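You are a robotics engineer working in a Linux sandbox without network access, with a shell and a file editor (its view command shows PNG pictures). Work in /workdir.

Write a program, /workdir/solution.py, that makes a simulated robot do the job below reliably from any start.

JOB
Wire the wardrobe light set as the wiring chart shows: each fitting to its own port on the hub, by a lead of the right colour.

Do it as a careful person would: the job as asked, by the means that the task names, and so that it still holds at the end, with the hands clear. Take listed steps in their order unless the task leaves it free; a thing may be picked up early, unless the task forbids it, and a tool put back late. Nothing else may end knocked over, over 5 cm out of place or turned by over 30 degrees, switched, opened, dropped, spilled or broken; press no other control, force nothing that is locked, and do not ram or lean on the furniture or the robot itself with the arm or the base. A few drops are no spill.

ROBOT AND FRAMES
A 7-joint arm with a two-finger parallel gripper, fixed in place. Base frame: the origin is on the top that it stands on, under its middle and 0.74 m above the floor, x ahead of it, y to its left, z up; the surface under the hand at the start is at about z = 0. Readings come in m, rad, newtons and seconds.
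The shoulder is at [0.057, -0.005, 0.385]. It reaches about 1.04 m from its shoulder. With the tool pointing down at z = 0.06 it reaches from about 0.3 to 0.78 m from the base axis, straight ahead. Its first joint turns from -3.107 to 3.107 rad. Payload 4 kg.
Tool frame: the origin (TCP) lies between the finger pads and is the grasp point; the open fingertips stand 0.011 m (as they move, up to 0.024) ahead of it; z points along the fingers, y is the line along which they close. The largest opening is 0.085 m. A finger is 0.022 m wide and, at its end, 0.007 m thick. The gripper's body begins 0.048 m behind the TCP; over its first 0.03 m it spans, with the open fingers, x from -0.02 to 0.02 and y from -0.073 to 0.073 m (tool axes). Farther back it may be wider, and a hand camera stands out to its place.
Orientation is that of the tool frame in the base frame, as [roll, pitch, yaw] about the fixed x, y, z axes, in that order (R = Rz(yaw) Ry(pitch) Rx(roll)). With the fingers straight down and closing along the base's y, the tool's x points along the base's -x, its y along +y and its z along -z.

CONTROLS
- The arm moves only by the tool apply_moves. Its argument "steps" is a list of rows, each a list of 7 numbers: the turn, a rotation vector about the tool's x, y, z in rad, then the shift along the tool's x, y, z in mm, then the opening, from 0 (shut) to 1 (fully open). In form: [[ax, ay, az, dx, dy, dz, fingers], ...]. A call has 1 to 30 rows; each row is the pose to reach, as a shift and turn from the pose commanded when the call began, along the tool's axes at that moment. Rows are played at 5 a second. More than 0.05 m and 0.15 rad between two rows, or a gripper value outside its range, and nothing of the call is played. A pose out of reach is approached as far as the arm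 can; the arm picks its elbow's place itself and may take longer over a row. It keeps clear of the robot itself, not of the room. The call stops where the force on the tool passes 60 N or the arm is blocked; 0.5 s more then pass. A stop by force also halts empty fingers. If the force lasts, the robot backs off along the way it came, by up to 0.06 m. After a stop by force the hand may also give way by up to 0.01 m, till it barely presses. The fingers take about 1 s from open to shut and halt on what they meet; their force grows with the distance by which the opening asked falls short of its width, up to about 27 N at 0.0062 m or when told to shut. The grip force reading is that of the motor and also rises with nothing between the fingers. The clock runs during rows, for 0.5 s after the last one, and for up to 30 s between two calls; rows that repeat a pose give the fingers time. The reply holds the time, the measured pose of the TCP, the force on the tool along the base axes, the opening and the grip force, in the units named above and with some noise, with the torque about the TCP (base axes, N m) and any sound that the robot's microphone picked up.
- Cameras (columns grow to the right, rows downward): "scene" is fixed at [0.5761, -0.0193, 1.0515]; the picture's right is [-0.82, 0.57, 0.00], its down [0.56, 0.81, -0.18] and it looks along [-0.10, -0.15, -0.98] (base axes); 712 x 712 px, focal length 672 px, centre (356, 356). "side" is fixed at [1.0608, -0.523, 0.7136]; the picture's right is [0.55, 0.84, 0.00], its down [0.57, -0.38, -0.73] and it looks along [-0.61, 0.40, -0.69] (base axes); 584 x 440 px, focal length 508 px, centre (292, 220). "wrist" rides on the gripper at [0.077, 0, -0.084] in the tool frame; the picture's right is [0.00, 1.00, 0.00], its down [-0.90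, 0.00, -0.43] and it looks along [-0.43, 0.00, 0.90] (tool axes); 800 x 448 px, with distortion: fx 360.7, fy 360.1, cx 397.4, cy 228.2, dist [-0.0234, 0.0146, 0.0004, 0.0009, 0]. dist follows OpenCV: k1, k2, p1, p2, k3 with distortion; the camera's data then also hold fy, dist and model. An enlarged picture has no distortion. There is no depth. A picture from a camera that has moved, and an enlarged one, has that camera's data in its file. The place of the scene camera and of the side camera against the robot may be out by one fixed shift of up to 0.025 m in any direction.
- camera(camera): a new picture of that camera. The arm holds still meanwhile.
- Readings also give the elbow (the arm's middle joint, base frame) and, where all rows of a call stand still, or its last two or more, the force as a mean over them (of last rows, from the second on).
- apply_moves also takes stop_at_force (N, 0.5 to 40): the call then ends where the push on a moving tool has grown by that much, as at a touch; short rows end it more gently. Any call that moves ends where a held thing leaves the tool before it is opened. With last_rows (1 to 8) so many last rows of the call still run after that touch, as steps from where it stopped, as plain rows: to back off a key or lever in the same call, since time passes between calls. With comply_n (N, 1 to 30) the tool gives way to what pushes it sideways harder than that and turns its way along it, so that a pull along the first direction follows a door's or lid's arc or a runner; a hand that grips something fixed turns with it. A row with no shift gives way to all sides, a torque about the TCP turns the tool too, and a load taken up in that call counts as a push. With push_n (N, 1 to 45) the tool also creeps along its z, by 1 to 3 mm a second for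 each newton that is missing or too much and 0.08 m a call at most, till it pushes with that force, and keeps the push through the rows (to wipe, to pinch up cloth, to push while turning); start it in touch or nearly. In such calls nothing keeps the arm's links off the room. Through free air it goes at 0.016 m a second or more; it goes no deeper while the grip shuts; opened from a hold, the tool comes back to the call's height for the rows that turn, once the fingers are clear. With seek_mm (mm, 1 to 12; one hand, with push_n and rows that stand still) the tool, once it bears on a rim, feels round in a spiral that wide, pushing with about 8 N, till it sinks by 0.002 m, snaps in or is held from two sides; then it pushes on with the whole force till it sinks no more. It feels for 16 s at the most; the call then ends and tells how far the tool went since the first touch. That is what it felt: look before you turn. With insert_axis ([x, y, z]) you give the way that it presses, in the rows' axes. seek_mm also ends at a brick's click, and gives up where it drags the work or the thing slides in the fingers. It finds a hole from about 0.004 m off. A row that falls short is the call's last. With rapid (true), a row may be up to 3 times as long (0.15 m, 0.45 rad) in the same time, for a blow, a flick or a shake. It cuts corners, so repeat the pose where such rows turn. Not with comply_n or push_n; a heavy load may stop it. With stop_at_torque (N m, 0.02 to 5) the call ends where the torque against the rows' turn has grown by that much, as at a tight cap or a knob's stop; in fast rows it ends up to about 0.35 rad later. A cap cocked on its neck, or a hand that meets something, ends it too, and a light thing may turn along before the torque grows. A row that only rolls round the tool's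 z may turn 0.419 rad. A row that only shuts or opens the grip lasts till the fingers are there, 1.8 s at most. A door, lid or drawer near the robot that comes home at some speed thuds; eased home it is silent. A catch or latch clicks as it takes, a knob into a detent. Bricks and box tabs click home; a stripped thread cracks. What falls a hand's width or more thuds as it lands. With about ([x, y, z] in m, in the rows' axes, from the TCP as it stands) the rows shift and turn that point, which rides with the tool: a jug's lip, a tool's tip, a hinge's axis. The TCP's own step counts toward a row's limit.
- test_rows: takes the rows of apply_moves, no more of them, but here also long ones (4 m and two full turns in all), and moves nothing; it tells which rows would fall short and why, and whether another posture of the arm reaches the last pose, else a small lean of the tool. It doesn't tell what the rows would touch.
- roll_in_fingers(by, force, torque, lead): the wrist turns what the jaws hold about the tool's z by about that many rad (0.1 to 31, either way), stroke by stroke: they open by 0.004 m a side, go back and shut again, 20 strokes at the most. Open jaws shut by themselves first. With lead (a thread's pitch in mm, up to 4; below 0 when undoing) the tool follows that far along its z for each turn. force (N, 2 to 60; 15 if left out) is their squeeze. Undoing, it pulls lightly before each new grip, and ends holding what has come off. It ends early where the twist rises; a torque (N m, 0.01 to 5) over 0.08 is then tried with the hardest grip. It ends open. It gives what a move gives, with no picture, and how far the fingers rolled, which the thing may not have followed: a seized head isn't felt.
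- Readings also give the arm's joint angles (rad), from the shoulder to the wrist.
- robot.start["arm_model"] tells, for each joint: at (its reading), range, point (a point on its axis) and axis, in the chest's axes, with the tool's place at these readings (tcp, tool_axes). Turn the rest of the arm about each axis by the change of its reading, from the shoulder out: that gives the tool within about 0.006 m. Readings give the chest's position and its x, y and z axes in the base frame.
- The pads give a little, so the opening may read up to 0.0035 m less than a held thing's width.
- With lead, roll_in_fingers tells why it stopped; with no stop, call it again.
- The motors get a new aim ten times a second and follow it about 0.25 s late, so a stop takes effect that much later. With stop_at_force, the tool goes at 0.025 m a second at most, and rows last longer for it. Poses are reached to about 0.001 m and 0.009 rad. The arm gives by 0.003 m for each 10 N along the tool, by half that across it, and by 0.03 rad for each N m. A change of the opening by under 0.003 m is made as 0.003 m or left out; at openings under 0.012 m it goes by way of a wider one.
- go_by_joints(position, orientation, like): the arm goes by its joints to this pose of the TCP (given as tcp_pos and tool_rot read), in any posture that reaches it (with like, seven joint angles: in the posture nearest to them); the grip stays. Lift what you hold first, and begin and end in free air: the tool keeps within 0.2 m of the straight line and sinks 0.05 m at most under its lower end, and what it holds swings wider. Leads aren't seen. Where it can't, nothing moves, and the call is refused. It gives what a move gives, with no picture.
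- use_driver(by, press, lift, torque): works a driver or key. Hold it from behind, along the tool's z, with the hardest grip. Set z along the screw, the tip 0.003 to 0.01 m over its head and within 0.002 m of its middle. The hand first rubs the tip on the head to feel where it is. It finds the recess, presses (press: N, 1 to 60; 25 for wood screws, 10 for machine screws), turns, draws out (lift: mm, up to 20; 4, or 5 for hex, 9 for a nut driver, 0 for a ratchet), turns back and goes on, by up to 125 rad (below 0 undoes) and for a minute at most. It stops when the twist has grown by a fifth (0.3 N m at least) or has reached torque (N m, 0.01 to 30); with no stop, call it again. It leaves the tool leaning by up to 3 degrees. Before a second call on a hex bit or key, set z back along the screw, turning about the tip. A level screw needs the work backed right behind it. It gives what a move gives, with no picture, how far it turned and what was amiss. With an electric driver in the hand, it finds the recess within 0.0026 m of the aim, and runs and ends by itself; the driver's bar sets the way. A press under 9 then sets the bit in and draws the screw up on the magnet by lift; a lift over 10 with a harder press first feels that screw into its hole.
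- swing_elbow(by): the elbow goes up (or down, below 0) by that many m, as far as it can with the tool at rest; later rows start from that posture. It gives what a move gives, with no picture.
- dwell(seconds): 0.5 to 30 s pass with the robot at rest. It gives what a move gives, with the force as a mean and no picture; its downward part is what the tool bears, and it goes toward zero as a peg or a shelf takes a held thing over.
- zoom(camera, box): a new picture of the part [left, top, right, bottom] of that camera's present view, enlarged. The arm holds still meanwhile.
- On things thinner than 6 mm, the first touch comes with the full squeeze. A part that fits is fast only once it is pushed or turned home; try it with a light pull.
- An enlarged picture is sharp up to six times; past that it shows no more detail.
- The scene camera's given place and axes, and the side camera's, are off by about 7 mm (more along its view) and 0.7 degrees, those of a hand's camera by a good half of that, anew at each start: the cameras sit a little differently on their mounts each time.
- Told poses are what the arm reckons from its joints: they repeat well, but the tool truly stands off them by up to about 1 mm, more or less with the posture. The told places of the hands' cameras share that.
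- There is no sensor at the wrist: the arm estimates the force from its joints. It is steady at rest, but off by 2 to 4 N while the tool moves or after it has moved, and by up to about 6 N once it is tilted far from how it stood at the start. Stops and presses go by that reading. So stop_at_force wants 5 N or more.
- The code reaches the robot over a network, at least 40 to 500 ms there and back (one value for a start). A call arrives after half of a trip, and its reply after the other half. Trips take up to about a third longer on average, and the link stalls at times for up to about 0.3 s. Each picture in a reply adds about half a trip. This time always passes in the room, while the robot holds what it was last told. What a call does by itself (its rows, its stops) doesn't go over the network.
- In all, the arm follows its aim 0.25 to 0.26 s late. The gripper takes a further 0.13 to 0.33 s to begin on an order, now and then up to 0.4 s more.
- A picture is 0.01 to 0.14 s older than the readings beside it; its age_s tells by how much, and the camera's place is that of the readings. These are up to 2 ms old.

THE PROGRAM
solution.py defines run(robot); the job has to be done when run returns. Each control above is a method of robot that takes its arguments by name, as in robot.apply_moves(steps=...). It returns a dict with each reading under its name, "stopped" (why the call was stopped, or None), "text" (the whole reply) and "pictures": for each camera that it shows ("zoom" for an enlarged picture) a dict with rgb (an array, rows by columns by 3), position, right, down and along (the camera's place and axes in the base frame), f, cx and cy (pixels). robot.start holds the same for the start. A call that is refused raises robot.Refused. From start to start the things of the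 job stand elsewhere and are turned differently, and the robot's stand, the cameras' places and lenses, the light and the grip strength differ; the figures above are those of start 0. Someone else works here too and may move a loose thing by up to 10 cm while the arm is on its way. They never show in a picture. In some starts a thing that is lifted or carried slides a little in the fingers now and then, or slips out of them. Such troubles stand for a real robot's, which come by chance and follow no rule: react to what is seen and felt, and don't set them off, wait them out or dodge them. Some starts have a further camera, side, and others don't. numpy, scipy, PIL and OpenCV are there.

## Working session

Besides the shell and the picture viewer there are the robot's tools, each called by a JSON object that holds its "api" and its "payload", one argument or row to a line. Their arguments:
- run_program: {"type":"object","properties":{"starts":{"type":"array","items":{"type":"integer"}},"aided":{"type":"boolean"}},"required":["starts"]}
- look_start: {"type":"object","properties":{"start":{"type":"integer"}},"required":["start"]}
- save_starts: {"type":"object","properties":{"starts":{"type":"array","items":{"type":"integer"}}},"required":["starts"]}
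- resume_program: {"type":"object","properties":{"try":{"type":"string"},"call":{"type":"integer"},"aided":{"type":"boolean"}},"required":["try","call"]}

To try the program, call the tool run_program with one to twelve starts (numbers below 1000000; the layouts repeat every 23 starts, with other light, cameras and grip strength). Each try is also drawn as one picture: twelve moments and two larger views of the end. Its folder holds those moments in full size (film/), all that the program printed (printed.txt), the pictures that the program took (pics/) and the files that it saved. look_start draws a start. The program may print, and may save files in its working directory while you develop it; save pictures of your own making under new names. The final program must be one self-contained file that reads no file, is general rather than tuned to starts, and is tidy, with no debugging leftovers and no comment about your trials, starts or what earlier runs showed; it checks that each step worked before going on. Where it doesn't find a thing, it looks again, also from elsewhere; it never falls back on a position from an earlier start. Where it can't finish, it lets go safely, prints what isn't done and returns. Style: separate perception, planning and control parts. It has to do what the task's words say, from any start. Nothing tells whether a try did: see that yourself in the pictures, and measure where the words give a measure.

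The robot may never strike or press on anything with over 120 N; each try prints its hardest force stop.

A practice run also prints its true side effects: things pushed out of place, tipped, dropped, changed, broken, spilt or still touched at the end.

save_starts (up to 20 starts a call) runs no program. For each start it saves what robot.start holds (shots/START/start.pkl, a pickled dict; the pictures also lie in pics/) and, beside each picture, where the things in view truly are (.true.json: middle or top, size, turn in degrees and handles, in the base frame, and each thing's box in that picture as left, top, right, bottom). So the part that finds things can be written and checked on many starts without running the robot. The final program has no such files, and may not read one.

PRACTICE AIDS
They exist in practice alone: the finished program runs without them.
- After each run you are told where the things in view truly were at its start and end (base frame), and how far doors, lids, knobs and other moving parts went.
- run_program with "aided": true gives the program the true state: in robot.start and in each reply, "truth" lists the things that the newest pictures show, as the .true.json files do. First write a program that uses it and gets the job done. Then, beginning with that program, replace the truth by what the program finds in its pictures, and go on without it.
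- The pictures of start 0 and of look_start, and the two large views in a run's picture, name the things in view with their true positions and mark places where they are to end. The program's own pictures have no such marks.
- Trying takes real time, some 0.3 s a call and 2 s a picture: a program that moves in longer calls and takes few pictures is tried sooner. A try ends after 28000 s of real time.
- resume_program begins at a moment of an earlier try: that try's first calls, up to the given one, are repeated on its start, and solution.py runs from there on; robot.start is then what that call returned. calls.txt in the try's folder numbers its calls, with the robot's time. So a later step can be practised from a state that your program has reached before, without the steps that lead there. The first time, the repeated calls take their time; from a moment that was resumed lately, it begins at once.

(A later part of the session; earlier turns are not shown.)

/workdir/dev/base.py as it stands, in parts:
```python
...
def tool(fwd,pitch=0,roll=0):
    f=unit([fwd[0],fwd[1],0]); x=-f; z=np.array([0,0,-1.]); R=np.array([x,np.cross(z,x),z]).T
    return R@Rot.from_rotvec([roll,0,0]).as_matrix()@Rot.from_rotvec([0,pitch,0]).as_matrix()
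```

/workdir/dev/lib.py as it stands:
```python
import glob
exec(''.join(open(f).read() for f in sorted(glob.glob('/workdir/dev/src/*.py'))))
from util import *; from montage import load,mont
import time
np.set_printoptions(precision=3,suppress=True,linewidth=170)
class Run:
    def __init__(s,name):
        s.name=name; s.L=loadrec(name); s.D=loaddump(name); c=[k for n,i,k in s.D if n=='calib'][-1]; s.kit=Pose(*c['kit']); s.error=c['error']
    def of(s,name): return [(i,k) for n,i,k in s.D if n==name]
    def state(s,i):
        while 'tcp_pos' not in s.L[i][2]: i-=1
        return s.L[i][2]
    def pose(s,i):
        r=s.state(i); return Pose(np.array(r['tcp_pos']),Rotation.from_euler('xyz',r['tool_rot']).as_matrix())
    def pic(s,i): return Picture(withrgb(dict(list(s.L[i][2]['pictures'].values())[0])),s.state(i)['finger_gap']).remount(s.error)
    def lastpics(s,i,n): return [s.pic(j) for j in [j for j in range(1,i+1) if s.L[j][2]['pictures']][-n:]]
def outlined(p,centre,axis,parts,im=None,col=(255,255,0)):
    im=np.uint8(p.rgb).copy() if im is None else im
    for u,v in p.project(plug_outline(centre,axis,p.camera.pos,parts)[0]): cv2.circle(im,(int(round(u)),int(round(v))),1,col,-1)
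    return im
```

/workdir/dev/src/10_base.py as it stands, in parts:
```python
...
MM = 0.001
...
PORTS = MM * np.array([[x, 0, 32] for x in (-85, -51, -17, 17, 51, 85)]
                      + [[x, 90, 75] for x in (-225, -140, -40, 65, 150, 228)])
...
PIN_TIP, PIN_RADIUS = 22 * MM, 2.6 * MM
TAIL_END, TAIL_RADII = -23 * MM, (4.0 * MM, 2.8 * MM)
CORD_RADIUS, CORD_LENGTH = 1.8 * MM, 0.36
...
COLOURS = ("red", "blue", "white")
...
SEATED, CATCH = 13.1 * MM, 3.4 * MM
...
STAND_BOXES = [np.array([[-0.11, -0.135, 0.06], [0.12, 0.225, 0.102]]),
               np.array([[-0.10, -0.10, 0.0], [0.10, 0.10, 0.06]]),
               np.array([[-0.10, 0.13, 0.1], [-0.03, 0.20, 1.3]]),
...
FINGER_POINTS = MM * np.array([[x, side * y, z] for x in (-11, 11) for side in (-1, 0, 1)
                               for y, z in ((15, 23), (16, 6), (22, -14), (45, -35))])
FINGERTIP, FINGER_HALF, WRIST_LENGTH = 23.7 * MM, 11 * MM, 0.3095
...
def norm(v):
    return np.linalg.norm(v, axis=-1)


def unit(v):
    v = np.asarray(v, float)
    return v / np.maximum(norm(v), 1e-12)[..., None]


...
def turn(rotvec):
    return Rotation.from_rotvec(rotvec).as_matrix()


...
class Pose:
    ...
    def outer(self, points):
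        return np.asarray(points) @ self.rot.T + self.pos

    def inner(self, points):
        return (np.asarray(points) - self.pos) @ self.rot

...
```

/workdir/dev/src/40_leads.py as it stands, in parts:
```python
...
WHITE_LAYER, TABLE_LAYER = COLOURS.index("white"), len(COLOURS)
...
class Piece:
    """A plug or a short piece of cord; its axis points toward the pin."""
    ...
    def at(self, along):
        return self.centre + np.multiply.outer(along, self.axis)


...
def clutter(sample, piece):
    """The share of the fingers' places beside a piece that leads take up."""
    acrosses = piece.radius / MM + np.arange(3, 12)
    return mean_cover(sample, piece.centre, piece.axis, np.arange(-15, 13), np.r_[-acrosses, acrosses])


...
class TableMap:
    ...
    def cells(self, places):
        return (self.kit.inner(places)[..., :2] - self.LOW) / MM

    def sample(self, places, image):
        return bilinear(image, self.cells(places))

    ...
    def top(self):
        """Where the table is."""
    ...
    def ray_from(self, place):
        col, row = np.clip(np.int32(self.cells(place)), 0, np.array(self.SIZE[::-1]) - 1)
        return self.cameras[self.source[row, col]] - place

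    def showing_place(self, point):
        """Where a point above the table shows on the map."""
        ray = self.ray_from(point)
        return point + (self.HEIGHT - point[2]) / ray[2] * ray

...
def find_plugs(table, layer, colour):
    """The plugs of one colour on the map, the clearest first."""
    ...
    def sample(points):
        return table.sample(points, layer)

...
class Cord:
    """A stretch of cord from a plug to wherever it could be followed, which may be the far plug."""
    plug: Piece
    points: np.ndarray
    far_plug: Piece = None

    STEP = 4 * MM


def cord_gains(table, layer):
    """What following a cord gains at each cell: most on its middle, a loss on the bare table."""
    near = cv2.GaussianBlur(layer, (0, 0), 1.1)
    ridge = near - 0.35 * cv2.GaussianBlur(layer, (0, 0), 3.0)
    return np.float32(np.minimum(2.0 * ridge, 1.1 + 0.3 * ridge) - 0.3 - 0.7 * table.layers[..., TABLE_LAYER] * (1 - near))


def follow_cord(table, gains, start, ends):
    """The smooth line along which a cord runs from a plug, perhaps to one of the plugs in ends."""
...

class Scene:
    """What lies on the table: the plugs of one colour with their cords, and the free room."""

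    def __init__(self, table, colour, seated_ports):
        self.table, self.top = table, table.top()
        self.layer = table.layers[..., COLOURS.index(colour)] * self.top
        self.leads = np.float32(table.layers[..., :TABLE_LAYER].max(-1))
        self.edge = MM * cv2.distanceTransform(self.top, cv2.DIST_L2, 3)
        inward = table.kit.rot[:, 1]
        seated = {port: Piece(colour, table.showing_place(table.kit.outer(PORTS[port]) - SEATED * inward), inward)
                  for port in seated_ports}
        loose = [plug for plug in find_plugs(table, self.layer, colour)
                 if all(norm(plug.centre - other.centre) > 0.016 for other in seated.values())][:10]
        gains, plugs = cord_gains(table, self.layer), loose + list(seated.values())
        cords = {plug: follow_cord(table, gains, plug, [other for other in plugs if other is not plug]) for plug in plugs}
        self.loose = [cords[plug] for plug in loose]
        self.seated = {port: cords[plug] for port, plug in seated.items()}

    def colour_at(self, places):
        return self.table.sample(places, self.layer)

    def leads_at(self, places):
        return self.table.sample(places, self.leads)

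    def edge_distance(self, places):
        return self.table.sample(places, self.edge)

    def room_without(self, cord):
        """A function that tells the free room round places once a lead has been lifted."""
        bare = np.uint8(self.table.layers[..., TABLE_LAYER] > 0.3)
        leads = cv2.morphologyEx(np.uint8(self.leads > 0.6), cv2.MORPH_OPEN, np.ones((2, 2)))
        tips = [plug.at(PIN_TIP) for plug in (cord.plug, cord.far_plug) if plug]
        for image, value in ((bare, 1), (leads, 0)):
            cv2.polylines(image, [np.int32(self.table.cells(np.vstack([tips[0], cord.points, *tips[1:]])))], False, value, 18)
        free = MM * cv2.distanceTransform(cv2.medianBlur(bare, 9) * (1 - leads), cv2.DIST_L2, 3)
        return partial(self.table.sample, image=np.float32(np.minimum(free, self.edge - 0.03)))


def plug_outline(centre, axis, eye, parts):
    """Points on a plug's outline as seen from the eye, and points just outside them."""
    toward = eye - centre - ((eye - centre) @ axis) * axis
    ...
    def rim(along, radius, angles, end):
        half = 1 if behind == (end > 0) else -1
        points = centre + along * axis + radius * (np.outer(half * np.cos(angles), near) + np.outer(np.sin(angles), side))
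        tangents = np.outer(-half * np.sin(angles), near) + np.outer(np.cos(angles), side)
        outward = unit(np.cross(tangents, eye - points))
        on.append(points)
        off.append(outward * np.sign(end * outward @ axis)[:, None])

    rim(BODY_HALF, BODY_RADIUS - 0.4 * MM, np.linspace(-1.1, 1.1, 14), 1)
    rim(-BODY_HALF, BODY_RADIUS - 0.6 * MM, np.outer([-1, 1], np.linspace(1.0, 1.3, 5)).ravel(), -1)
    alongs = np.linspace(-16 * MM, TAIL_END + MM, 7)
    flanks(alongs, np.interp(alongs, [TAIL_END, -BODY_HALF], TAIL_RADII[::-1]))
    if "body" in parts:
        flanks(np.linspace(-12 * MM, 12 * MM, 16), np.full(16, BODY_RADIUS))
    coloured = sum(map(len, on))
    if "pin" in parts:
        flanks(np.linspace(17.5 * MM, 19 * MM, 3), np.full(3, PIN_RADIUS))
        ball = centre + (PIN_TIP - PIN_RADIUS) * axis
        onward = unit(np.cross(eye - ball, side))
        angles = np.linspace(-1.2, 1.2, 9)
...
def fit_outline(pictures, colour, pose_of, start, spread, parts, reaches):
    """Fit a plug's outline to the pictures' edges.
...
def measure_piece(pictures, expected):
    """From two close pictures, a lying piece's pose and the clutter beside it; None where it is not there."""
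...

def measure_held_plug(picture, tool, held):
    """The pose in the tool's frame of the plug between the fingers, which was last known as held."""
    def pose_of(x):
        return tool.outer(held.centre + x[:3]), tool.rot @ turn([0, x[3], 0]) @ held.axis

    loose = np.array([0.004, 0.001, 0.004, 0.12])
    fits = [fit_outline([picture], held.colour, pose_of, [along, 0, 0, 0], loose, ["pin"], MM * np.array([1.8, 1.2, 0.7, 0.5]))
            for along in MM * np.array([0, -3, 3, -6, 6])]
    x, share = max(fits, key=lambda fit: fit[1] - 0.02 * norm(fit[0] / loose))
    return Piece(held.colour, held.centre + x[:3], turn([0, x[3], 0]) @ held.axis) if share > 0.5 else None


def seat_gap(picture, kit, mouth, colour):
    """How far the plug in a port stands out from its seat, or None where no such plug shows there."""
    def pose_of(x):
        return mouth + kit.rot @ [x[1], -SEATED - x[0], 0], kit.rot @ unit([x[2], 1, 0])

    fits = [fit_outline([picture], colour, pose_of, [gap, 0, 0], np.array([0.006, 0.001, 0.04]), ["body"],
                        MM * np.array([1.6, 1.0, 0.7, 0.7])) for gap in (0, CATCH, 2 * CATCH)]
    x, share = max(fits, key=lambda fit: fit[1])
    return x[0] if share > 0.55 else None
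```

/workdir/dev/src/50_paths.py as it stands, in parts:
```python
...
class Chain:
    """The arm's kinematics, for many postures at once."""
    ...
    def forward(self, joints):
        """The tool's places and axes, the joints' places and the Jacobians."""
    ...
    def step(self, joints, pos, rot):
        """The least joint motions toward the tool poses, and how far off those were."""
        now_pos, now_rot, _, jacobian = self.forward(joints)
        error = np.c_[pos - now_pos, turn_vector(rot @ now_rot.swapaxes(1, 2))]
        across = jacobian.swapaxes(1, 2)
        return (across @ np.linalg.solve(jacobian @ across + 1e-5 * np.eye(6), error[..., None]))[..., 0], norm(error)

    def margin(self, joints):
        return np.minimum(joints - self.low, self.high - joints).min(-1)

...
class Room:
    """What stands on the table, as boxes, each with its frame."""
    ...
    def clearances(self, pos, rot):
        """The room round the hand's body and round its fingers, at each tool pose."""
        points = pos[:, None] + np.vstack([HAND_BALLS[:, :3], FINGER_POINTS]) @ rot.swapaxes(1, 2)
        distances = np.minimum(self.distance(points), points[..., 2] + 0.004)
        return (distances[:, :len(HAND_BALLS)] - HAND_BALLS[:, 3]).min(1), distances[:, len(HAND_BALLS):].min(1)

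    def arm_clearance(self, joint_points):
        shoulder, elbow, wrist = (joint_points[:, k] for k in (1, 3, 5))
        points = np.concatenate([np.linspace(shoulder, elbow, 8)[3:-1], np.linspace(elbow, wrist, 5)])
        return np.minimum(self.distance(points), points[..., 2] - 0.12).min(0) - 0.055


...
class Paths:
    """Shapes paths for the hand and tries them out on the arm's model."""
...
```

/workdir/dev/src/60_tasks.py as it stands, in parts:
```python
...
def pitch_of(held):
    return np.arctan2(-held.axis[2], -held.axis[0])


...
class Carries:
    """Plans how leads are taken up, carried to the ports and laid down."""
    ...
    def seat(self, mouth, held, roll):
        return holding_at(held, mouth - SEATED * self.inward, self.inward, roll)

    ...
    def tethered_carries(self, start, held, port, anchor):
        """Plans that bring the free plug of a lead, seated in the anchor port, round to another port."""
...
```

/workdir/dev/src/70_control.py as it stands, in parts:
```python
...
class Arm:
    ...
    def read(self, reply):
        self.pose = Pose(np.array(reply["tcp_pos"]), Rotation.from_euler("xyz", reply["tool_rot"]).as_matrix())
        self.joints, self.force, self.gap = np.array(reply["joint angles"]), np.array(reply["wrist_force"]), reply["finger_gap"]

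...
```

View /workdir/view/a.png

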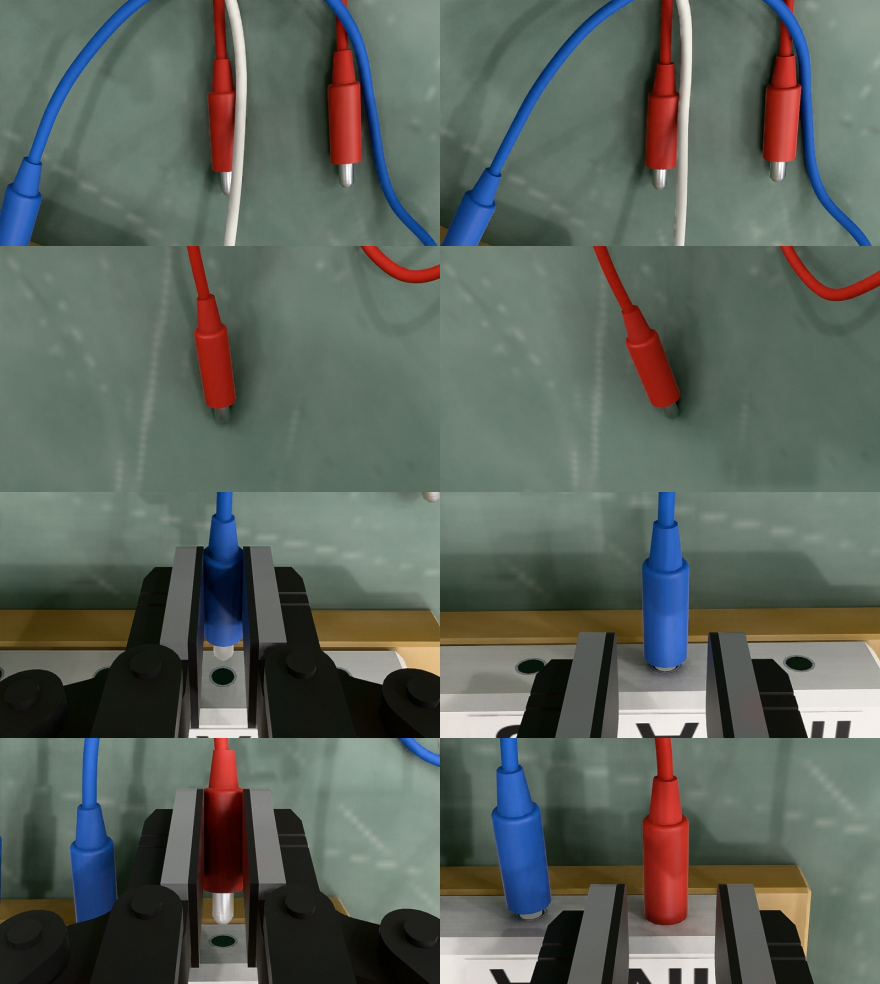

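View /workdir/view/b.png

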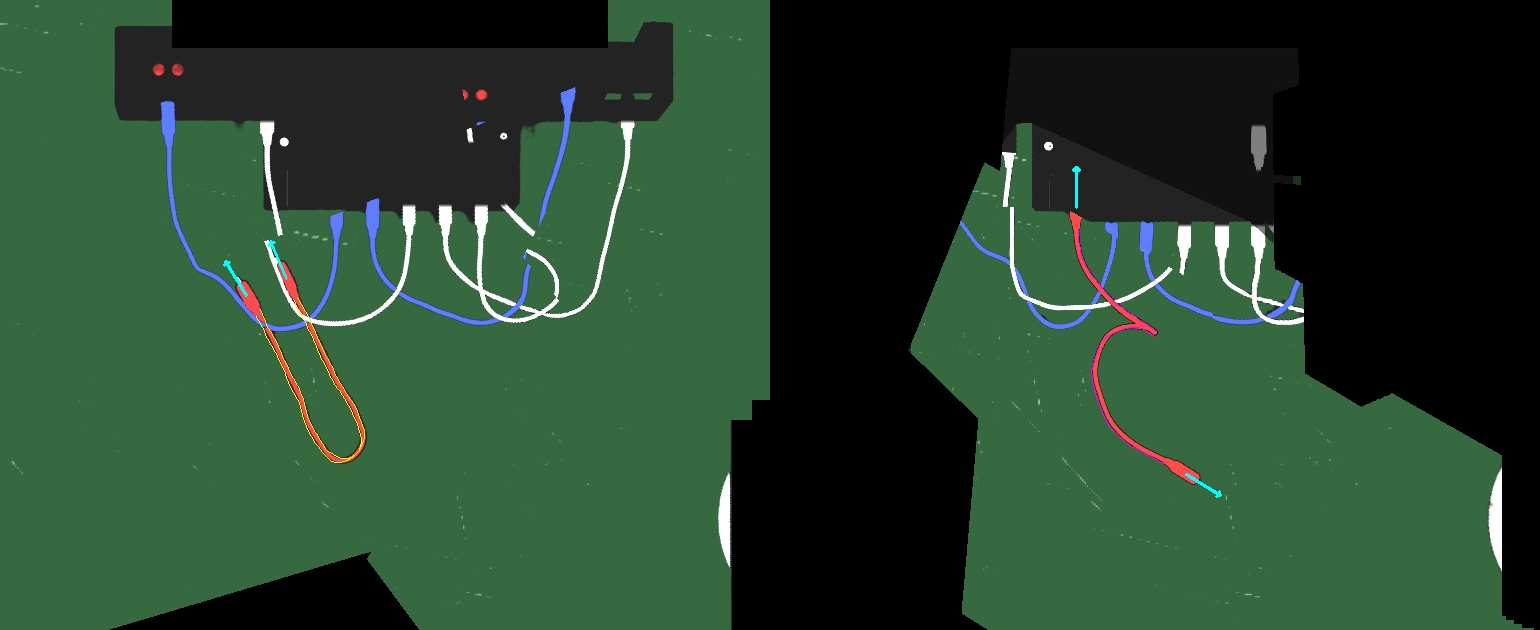

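```bash
cd /workdir/dev; cat >> lib.py <<'E'

def rig(R):
    paths=Paths(Chain(R.L[0][2])); ch=R.of('chart')[-1][1]['chart']; paths.room=Room(R.kit,Pose(*ch)); return paths,Carries(paths,R.kit)
def why(paths,joints,path):
    j=np.array([joints]); lo=np.full(4,9.)
    for row,p in enumerate(path):
        m=j
        for s in (.5,1,1):
            c,e=paths.chain.step(m,p.pos[None],p.rot[None]); m=m+s*c
        b,f=paths.room.clearances(p.pos[None],p.rot[None]); a=paths.room.arm_clearance(paths.chain.forward(m)[2])
        v=dict(err=0.02-e[0],jump=.6-np.abs(m-j).max(),margin=paths.chain.margin(m)[0]-.02,body=b[0],arm=a[0],fing=f[0],wrist=abs(m[0,5])-.05)
        j=m; bad=[k for k in v if v[k]<0]; lo=np.minimum(lo,[v['margin'],min(v['body'],v['arm']),v['fing'],v['wrist']])
        if bad: return f'row {row}/{len(path)} {bad} q={np.round(m[0],2)} pos={p.pos}'
    return f'ok {lo}'
E
cat > t8.py <<'E'
from lib import *
R=Run('013'); paths,C=rig(R)
print(paths.chain.low,paths.chain.high)
j=np.array(R.state(556)['joint angles']); pose=R.pose(556); print(j)
held=Piece('red',np.array([-3.6,0,19])*MM,np.array([-1.,0,0]))
for p in C.tethered_carries(pose,held,8,0): print(why(paths,j,p.path+p.onward))
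j=np.array(R.state(488)['joint angles']); pose=R.pose(488); print(j)
T=[r['t'] for n,k,r in R.L if 't' in r]
for i in range(63,108):
    n,k,r=R.L[i]; print(i,n,len(k.get('steps',[])),round(r['t']-R.state(i-1)['t'],1) if 't' in r else '',end=' | ')
E
python t8.py
```

```text
[-3.054 -2.199 -3.054  0.035 -3.054 -2.042 -3.054] [3.054 2.199 3.054 2.531 3.054 2.042 3.054]
[ 0.126  0.911  0.309  2.239  1.241 -0.213 -1.747]
row 0/27 ['err', 'jump'] q=[-0.4   0.8  -0.38  2.22  1.44  0.31 -1.84] pos=[ 0.42  -0.052  0.056]
row 0/42 ['err', 'jump'] q=[-0.4   0.8  -0.38  2.22  1.44  0.31 -1.84] pos=[ 0.42  -0.052  0.056]
row 0/27 ['err', 'jump'] q=[-0.4   0.8  -0.38  2.22  1.44  0.31 -1.84] pos=[ 0.42  -0.052  0.056]
row 0/42 ['err', 'jump'] q=[-0.4   0.8  -0.38  2.22  1.44  0.31 -1.84] pos=[ 0.42  -0.052  0.056]
[-1.159  1.504 -1.265  1.168  1.005  1.344  1.682]
63 zoom 0  | 64 apply_moves 14 4.2 | 65 zoom 0  | 66 zoom 0  | 67 apply_moves 2 3.8 | 68 go_by_joints 0 6.6 | 69 apply_moves 12 3.1 | 70 zoom 0  | 71 apply_moves 3 1.8 | 72 zoom 0  | 73 apply_moves 5 2.3 | 74 apply_moves 2 1.1 | 75 apply_moves 4 1.6 | 76 apply_moves 1 1.5 | 77 apply_moves 15 4.1 | 78 apply_moves 15 3.7 | 79 zoom 0  | 80 apply_moves 2 1.6 | 81 apply_moves 18 4.4 | 82 apply_moves 2 1.3 | 83 apply_moves 3 1.3 | 84 apply_moves 2 1.2 | 85 apply_moves 2 1.1 | 86 apply_moves 1 1.4 | 87 apply_moves 3 1.4 | 88 zoom 0  | 89 apply_moves 12 4.0 | 90 zoom 0  | 91 zoom 0  | 92 apply_moves 21 6.7 | 93 zoom 0  | 94 zoom 0  | 95 apply_moves 13 5.2 | 96 zoom 0  | 97 zoom 0  | 98 apply_moves 22 6.9 | 99 zoom 0  | 100 zoom 0  | 101 apply_moves 14 5.3 | 102 zoom 0  | 103 zoom 0  | 104 apply_moves 14 5.1 | 105 apply_moves 14 3.6 | 106 zoom 0  | 107 zoom 0  | 
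```

```bash
cd /workdir/dev; cat > t8.py <<'E'
from lib import *
R=Run('013'); paths,C=rig(R)
for i in range(269,274):
    n,k,r=R.L[i]; print(i,n,np.round(k['steps'][-1],2),r['tcp_pos'],r['wrist_force'],r['stopped'],r['joint angles'],r['finger_gap'])
print(R.L[272][2]['text'][:600])
for i,(n,k,r) in enumerate(R.L):
    if 'stop_at_force' in k: print(i,r['stopped'],np.round(np.array(r['tcp_pos'])-R.pose(i-1).pos,4),r['wrist_force'])
print(max((np.linalg.norm(r['wrist_force']),i) for i,(n,k,r) in enumerate(R.L) if n=='apply_moves' and r['tcp_pos'][2]>.13))
E
python t8.py
```

```text
269 apply_moves [  0.     0.04  -0.01  15.84  54.2  100.53   0.21] [0.7103, -0.3418, 0.0398] [1.4, 0.4, 1.7] None [-0.581, 1.525, -0.857, 0.389, 0.949, 1.325, 2.138] 0.0175
270 apply_moves [-0.   -0.    0.01 -0.58 -0.36 -0.33  0.21] [0.7104, -0.3419, 0.0411] [0.5, -0.1, 0.8] None [-0.597, 1.513, -0.857, 0.429, 0.949, 1.302, 2.112] 0.0175
271 apply_moves [ 0.01 -0.   -0.   -0.35 -0.43  0.95  0.21] [0.7102, -0.3425, 0.0401] [0.8, -0.2, 0.6] None [-0.59, 1.517, -0.852, 0.421, 0.953, 1.306, 2.114] 0.0175
272 apply_moves [-0.    0.01 -0.    0.16 -0.05 14.92  0.21] [0.7116, -0.3423, 0.0283] [2.3, 3.1, 6.1] None [-0.574, 1.543, -0.846, 0.382, 0.949, 1.306, 2.128] 0.0175
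273 apply_moves [  0.     0.     0.    -0.     0.   -30.     0.21] [0.709, -0.3417, 0.0544] [0.2, -0.7, -0.4] None [-0.597, 1.489, -0.845, 0.442, 0.937, 1.316, 2.108] 0.0175
t: 522.8
tcp_pos: [0.7116, -0.3423, 0.0283]
tool_rot: [-3.138, 0.084, 1.861]
wrist_force: [2.3, 3.1, 6.1]
moment: [-0.3, 0.27, -0.17]
finger_gap: 0.0175
finger_force: 0.0
joint angles: [-0.574, 1.543, -0.846, 0.382, 0.949, 1.306, 2.128]
elbow: [0.409, -0.2351, 0.401]
joints allow a turn about the tool's z of: [5.236, -0.873]
chest position: [0.0001, 0.0, 0.3848]
chest axes: [[1.0, 0.0, 0.0001], [0.0, 1.0, -0.0001], [-0.0001, 0.0001, 1.0]]
42 None [-0.001 -0.001 -0.014] [0.5, -0.9, 0.5]
75 None [ 0.    -0.001 -0.015] [0.3, 0.4, 0.6]
119 None [-0.001 -0.001 -0.015] [1.4, -0.1, 0.1]
156 None [ 0.    -0.    -0.015] [0.0, 1.3, 1.6]
199 None [ 0.    -0.005 -0.014] [-1.4, -0.5, 1.1]
228 None [-0.     0.    -0.015] [-0.1, 0.4, -0.7]
272 None [ 0.001  0.    -0.012] [2.3, 3.1, 6.1]
299 None [ 0.    -0.003 -0.015] [0.8, 0.5, 0.7]
329 None [-0.001  0.001 -0.015] [-0.5, -0.2, -0.2]
371 None [ 0.001 -0.001 -0.016] [0.2, -0.8, -0.7]
401 None [-0.002  0.    -0.016] [-0.1, 0.4, 0.8]
445 None [ 0.001  0.001 -0.015] [0.8, -0.7, 0.8]
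473 None [-0.002  0.001 -0.016] [0.1, -0.6, 0.9]
520 None [ 0.001 -0.001 -0.015] [0.5, -0.6, 1.1]
555 None [ 0.002 -0.001 -0.015] [0.4, -0.3, 0.8]
581 None [ 0.001 -0.001 -0.015] [1.2, 0.6, 0.4]
621 None [ 0.003 -0.002 -0.015] [1.5, 1.3, 1.5]
638 None [-0.002 -0.004 -0.015] [-1.5, 0.6, 0.6]
(np.float64(2.9154759474226504), 652)
```

```bash
cd /workdir/dev; cp -r src src_v1; cat > ed.py <<'E'
import re
def sub(f,old,new):
    p='/workdir/dev/'+(f if '.' in f else 'src/'+f+'.py'); s=open(p).read(); assert s.count(old)==1,(f,s.count(old),old[:60]); open(p,'w').write(s.replace(old,new))
def between(f,a,b,new):
    p='/workdir/dev/'+(f if '.' in f else 'src/'+f+'.py'); s=open(p).read(); assert s.count(a)==1,(f,s.count(a),a); i=s.index(a); j=len(s) if b is None else s.index(b,i+1); open(p,'w').write(s[:i]+new+s[j:])
E
cat > e1.py <<'E'
from ed import *
sub('10_base','np.array([[-0.10, -0.10, 0.0], [0.10, 0.10, 0.06]])','np.array([[-0.115, -0.115, 0.0], [0.115, 0.115, 0.06]])')
sub('10_base','((15, 23), (16, 6), (22, -14), (45, -35))','((15, 23), (16, 6), (22, -14), (32, -20), (42, -27), (53, -48))')
sub('40_leads','''    acrosses = piece.radius / MM + np.arange(3, 12)
''','''    acrosses = piece.radius / MM + np.r_[1.5:5:0.5, 5:12]
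''')
between('40_leads','class Scene:','    def leads_at','''class Scene:
    """What lies on the table: the plugs of some colours with their cords, and the free room."""

    def __init__(self, table, colours, plugged):
        self.table, self.top = table, table.top()
        self.layers = {colour: table.layers[..., COLOURS.index(colour)] * self.top for colour in colours}
        self.leads = np.float32(table.layers[..., :TABLE_LAYER].max(-1))
        self.edge = MM * cv2.distanceTransform(self.top, cv2.DIST_L2, 3)
        self.loose, self.seated = [], {}
        for colour in colours:
            self.trace(colour, [port for port in plugged if plugged[port] == colour])

    def trace(self, colour, ports):
        def shows(plug, seat):
            return norm(np.cross(unit(table.ray_from(plug.centre)), seat - plug.centre)) < 0.016

        table, layer, inward = self.table, self.layers[colour], self.table.kit.rot[:, 1]
        seats = dict(zip(ports, table.kit.outer(PORTS[ports]) - SEATED * inward))
        found = find_plugs(table, layer, colour)[:14]
        loose = [plug for plug in found if not any(shows(plug, seat) for seat in seats.values())]
        seated = {port: next((plug for plug in found if shows(plug, seat) and plug.axis @ inward > 0.9),
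                             Piece(colour, table.showing_place(seat), inward)) for port, seat in seats.items()}
        gains, plugs = cord_gains(table, layer), loose + list(seated.values())
        cords = {plug: follow_cord(table, gains, plug, [other for other in plugs if other is not plug]) for plug in plugs}
        self.loose += [cords[plug] for plug in loose]
        self.seated.update({port: cords[plug] for port, plug in seated.items()})

    def spare_cords(self):
        """The cords of the leads that are in no port."""
        in_ports = [cord.plug for cord in self.seated.values()]
        return [cord for cord in self.loose if cord.far_plug not in in_ports and len(cord.points) > 8]

    def crossings(self, cord):
        """About how many cords of other colours lie over a cord."""
        points = np.linspace(cord.points[:-1], cord.points[1:], 4, endpoint=False)
        hidden = (self.leads_at(points) > 0.5) & (self.colour_at(points, cord.plug.colour) < 0.3)
        return min(hidden.sum() * Cord.STEP / 4 / (2 * CORD_RADIUS), 3)

    def colour_at(self, places, colour):
        return self.table.sample(places, self.layers[colour])

''')
sub('40_leads','''    STEP = 4 * MM
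''','''    STEP = 4 * MM

    def whole(self):
        """The line from pin to pin, as far as it is known."""
        return np.vstack([self.plug.at(PIN_TIP), self.points] + ([self.far_plug.at(PIN_TIP)] if self.far_plug else []))

    def may_be(self, other):
        """Whether both may belong to the same lead."""
        return self is other or (self.plug.colour == other.plug.colour
                                 and self.far_plug in (None, other.plug) and other.far_plug in (None, self.plug))
''')
sub('40_leads','''        tips = [plug.at(PIN_TIP) for plug in (cord.plug, cord.far_plug) if plug]
''','')
sub('40_leads','self.table.cells(np.vstack([tips[0], cord.points, *tips[1:]]))','self.table.cells(cord.whole())')
sub('40_leads','''    alongs = np.linspace(-16 * MM, TAIL_END + MM, 7)
''','''    rim(TAIL_END, TAIL_RADII[1], np.outer([-1, 1], np.linspace(0.9, 1.15, 3)).ravel(), -1)
    alongs = np.linspace(-16 * MM, TAIL_END + MM, 7)
''')
between('40_leads','def measure_held_plug',None,'''def measure_held_plug(picture, tool, held):
    """The pose in the tool's frame of the plug between the fingers; its distance from the camera is taken from held."""
    def moved(x):
        return replace(held, centre=held.centre + x[0] * across + [0, x[1], 0], axis=turn([0, x[2], 0]) @ held.axis)

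    def pose_of(x):
        return tool.outer(moved(x).centre), tool.rot @ moved(x).axis

    across, spread = unit(np.cross(held.centre - tool.inner(picture.camera.pos), [0, 1, 0])), np.array([0.004, 0.001, 0.15])
    for pitches in ([0.0], [-0.25, 0.25, -0.5, 0.5]):
        fits = [fit_outline([picture], held.colour, pose_of, [along, 0, pitch], spread, ["pin"], MM * np.array([1.8, 1.2, 0.7, 0.5]))
                for along, pitch in itertools.product(MM * np.array([0, -3, 3, -6, 6]), pitches)]
        x, share = max(fits, key=lambda fit: fit[1] - 0.02 * norm(fit[0] / spread))
        if share > 0.6:
            return moved(x)
    return None


def measure_plugged(picture, kit, mouth, colour, parts):
    """The pose of the plug whose pin is in a port, or None where no such plug shows there."""
    def pose_of(x):
        axis = kit.rot @ unit([x[2], 1, x[3]])
        return mouth + x[1] * kit.rot[:, 0] - (SEATED + x[0]) * axis, axis

    fits = [fit_outline([picture], colour, pose_of, [gap, 0, 0, 0], np.array([0.006, 0.001, 0.06, 0.12]), parts,
                        MM * np.array([2.0, 1.4, 1.0, 0.7, 0.7])) for gap in (0, CATCH, 2 * CATCH)]
    x, share = max(fits, key=lambda fit: fit[1])
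    return Piece(colour, *pose_of(x)) if share > 0.55 else None


def seat_gap(plug, mouth):
    """How far a plug stands out from its seat."""
    return (mouth - plug.centre) @ plug.axis - SEATED

''')
E
python e1.py; cat > t9.py <<'E'
from lib import *
import lib,sys
R=Run(sys.argv[1]); F=lib.fit_outline; S=[]
def spy(*a): r=F(*a); S.append(r[1]); return r
lib.fit_outline=spy
last=-99
for i,k in R.of('held'):
    if i-last>9: h=Piece(*k['held'])
    last=i; S.clear(); r=measure_held_plug(R.lastpics(i,1)[0],Pose(*k['tool']),h)
    print(i,h.colour,r and ((r.centre-h.centre)*1000,round(pitch_of(r)-pitch_of(h),3)),np.round(S,2))
for i,k in R.of('gap'):
    S.clear(); r=measure_plugged(R.lastpics(i,1)[0],R.kit,k['mouth'],k['colour'],['body'])
    print(i,k['colour'],r and (round(seat_gap(r,k['mouth'])*1000,1),r.axis@R.kit.rot),np.round(S,2))
for i,k in R.of('piece'):
    r=measure_piece(R.lastpics(i,2),Piece(*k['expected'])); print(i,r and round(r[1],2),end='; ')
E
python t9.py 013
```

```text
46 white (array([-0.209, -0.161, -0.155]), np.float64(-0.008)) [0.9  0.47 0.71 0.37 0.59]
51 white (array([-0.085, -0.652, -0.063]), np.float64(-0.012)) [0.97 0.95 0.66 0.42 0.68]
79 white (array([ 0.99 , -0.524,  0.742]), np.float64(0.034)) [1.   1.   0.66 0.46 0.66]
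123 blue (array([-0.125, -0.41 , -0.092]), np.float64(0.065)) [1.   0.61 0.71 0.34 0.54]
128 blue (array([ 0.351, -0.221,  0.26 ]), np.float64(0.072)) [1.   0.61 0.69 0.24 0.59]
160 blue (array([ 1.014, -0.566,  0.769]), np.float64(0.022)) [1.   1.   0.54 0.37 0.59]
203 blue (array([-0.146, -0.331, -0.104]), np.float64(0.053)) [0.85 0.59 0.86 0.39 0.59]
232 blue (array([ 0.396, -0.214,  0.297]), np.float64(0.044)) [0.98 0.59 0.86 0.49 0.51]
303 white (array([-0.269, -0.088, -0.196]), np.float64(0.031)) [0.78 0.51 0.68 0.24 0.58]
333 white (array([ 1.077, -0.492,  0.802]), np.float64(0.026)) [0.97 0.97 0.56 0.39 0.66]
375 white (array([-0.129, -0.69 , -0.097]), np.float64(0.005)) [0.95 0.51 0.71 0.46 0.47]
405 white (array([ 0.58 , -0.756,  0.432]), np.float64(0.041)) [0.95 0.58 0.66 0.44 0.58]
479 red (array([0.644, 0.102, 0.485]), np.float64(0.209)) [0.98 0.95 0.54 0.47 0.46]
481 red (array([ 0.412, -0.194,  0.308]), np.float64(0.184)) [0.92 0.64 0.54 0.49 0.53]
488 red (array([ 0.651, -0.325,  0.489]), np.float64(0.197)) [0.97 0.92 0.75 0.42 0.44]
525 red (array([ 0.543, -0.369,  0.399]), np.float64(0.068)) [1.   0.51 0.53 0.41 0.59]
530 red (array([ 0.646, -0.735,  0.475]), np.float64(0.069)) [1.   0.54 0.44 0.47 0.51]
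642 red (array([ 0.601, -0.445,  0.455]), np.float64(0.083)) [0.97 0.46 0.61 0.29 0.58]
63 white (np.float64(-0.2), array([ 0.01 ,  1.   , -0.026])) [0.93 0.93 0.59]
88 white (np.float64(-0.8), array([0.013, 1.   , 0.002])) [0.89 0.82 0.46]
141 blue (np.float64(2.5), array([ 0.006,  0.999, -0.038])) [1. 1. 1.]
173 blue (np.float64(-1.2), array([-0.003,  0.999,  0.032])) [0.99 0.99 0.54]
216 blue (np.float64(2.8), array([ 0.014,  0.993, -0.118])) [1. 1. 1.]
241 blue (np.float64(-0.8), array([0.007, 1.   , 0.03 ])) [1.  1.  0.7]
314 white (np.float64(-0.7), array([ 0.006,  1.   , -0.001])) [1.   0.99 0.99]
345 white (np.float64(-0.9), array([0.   , 1.   , 0.023])) [0.97 0.97 0.5 ]
387 white (np.float64(-0.7), array([ 0.007,  0.999, -0.045])) [0.96 0.93 0.53]
417 white (np.float64(-0.7), array([0.003, 1.   , 0.017])) [0.93 0.95 0.5 ]
541 red (np.float64(-0.6), array([ 0.005,  1.   , -0.002])) [1.   1.   0.71]
651 red (np.float64(-0.9), array([0.002, 1.   , 0.02 ])) [1.   1.   0.68]
36 0.0; 72 0.0; 113 0.01; 150 0.0; 193 0.0; 225 0.0; 268 0.0; 293 0.0; 323 0.0; 365 0.0; 395 0.0; 439 0.04; 467 0.04; 515 0.0; 551 0.0; 577 0.0; 595 0.0; 607 0.0; 619 0.0; 632 0.0; 
```

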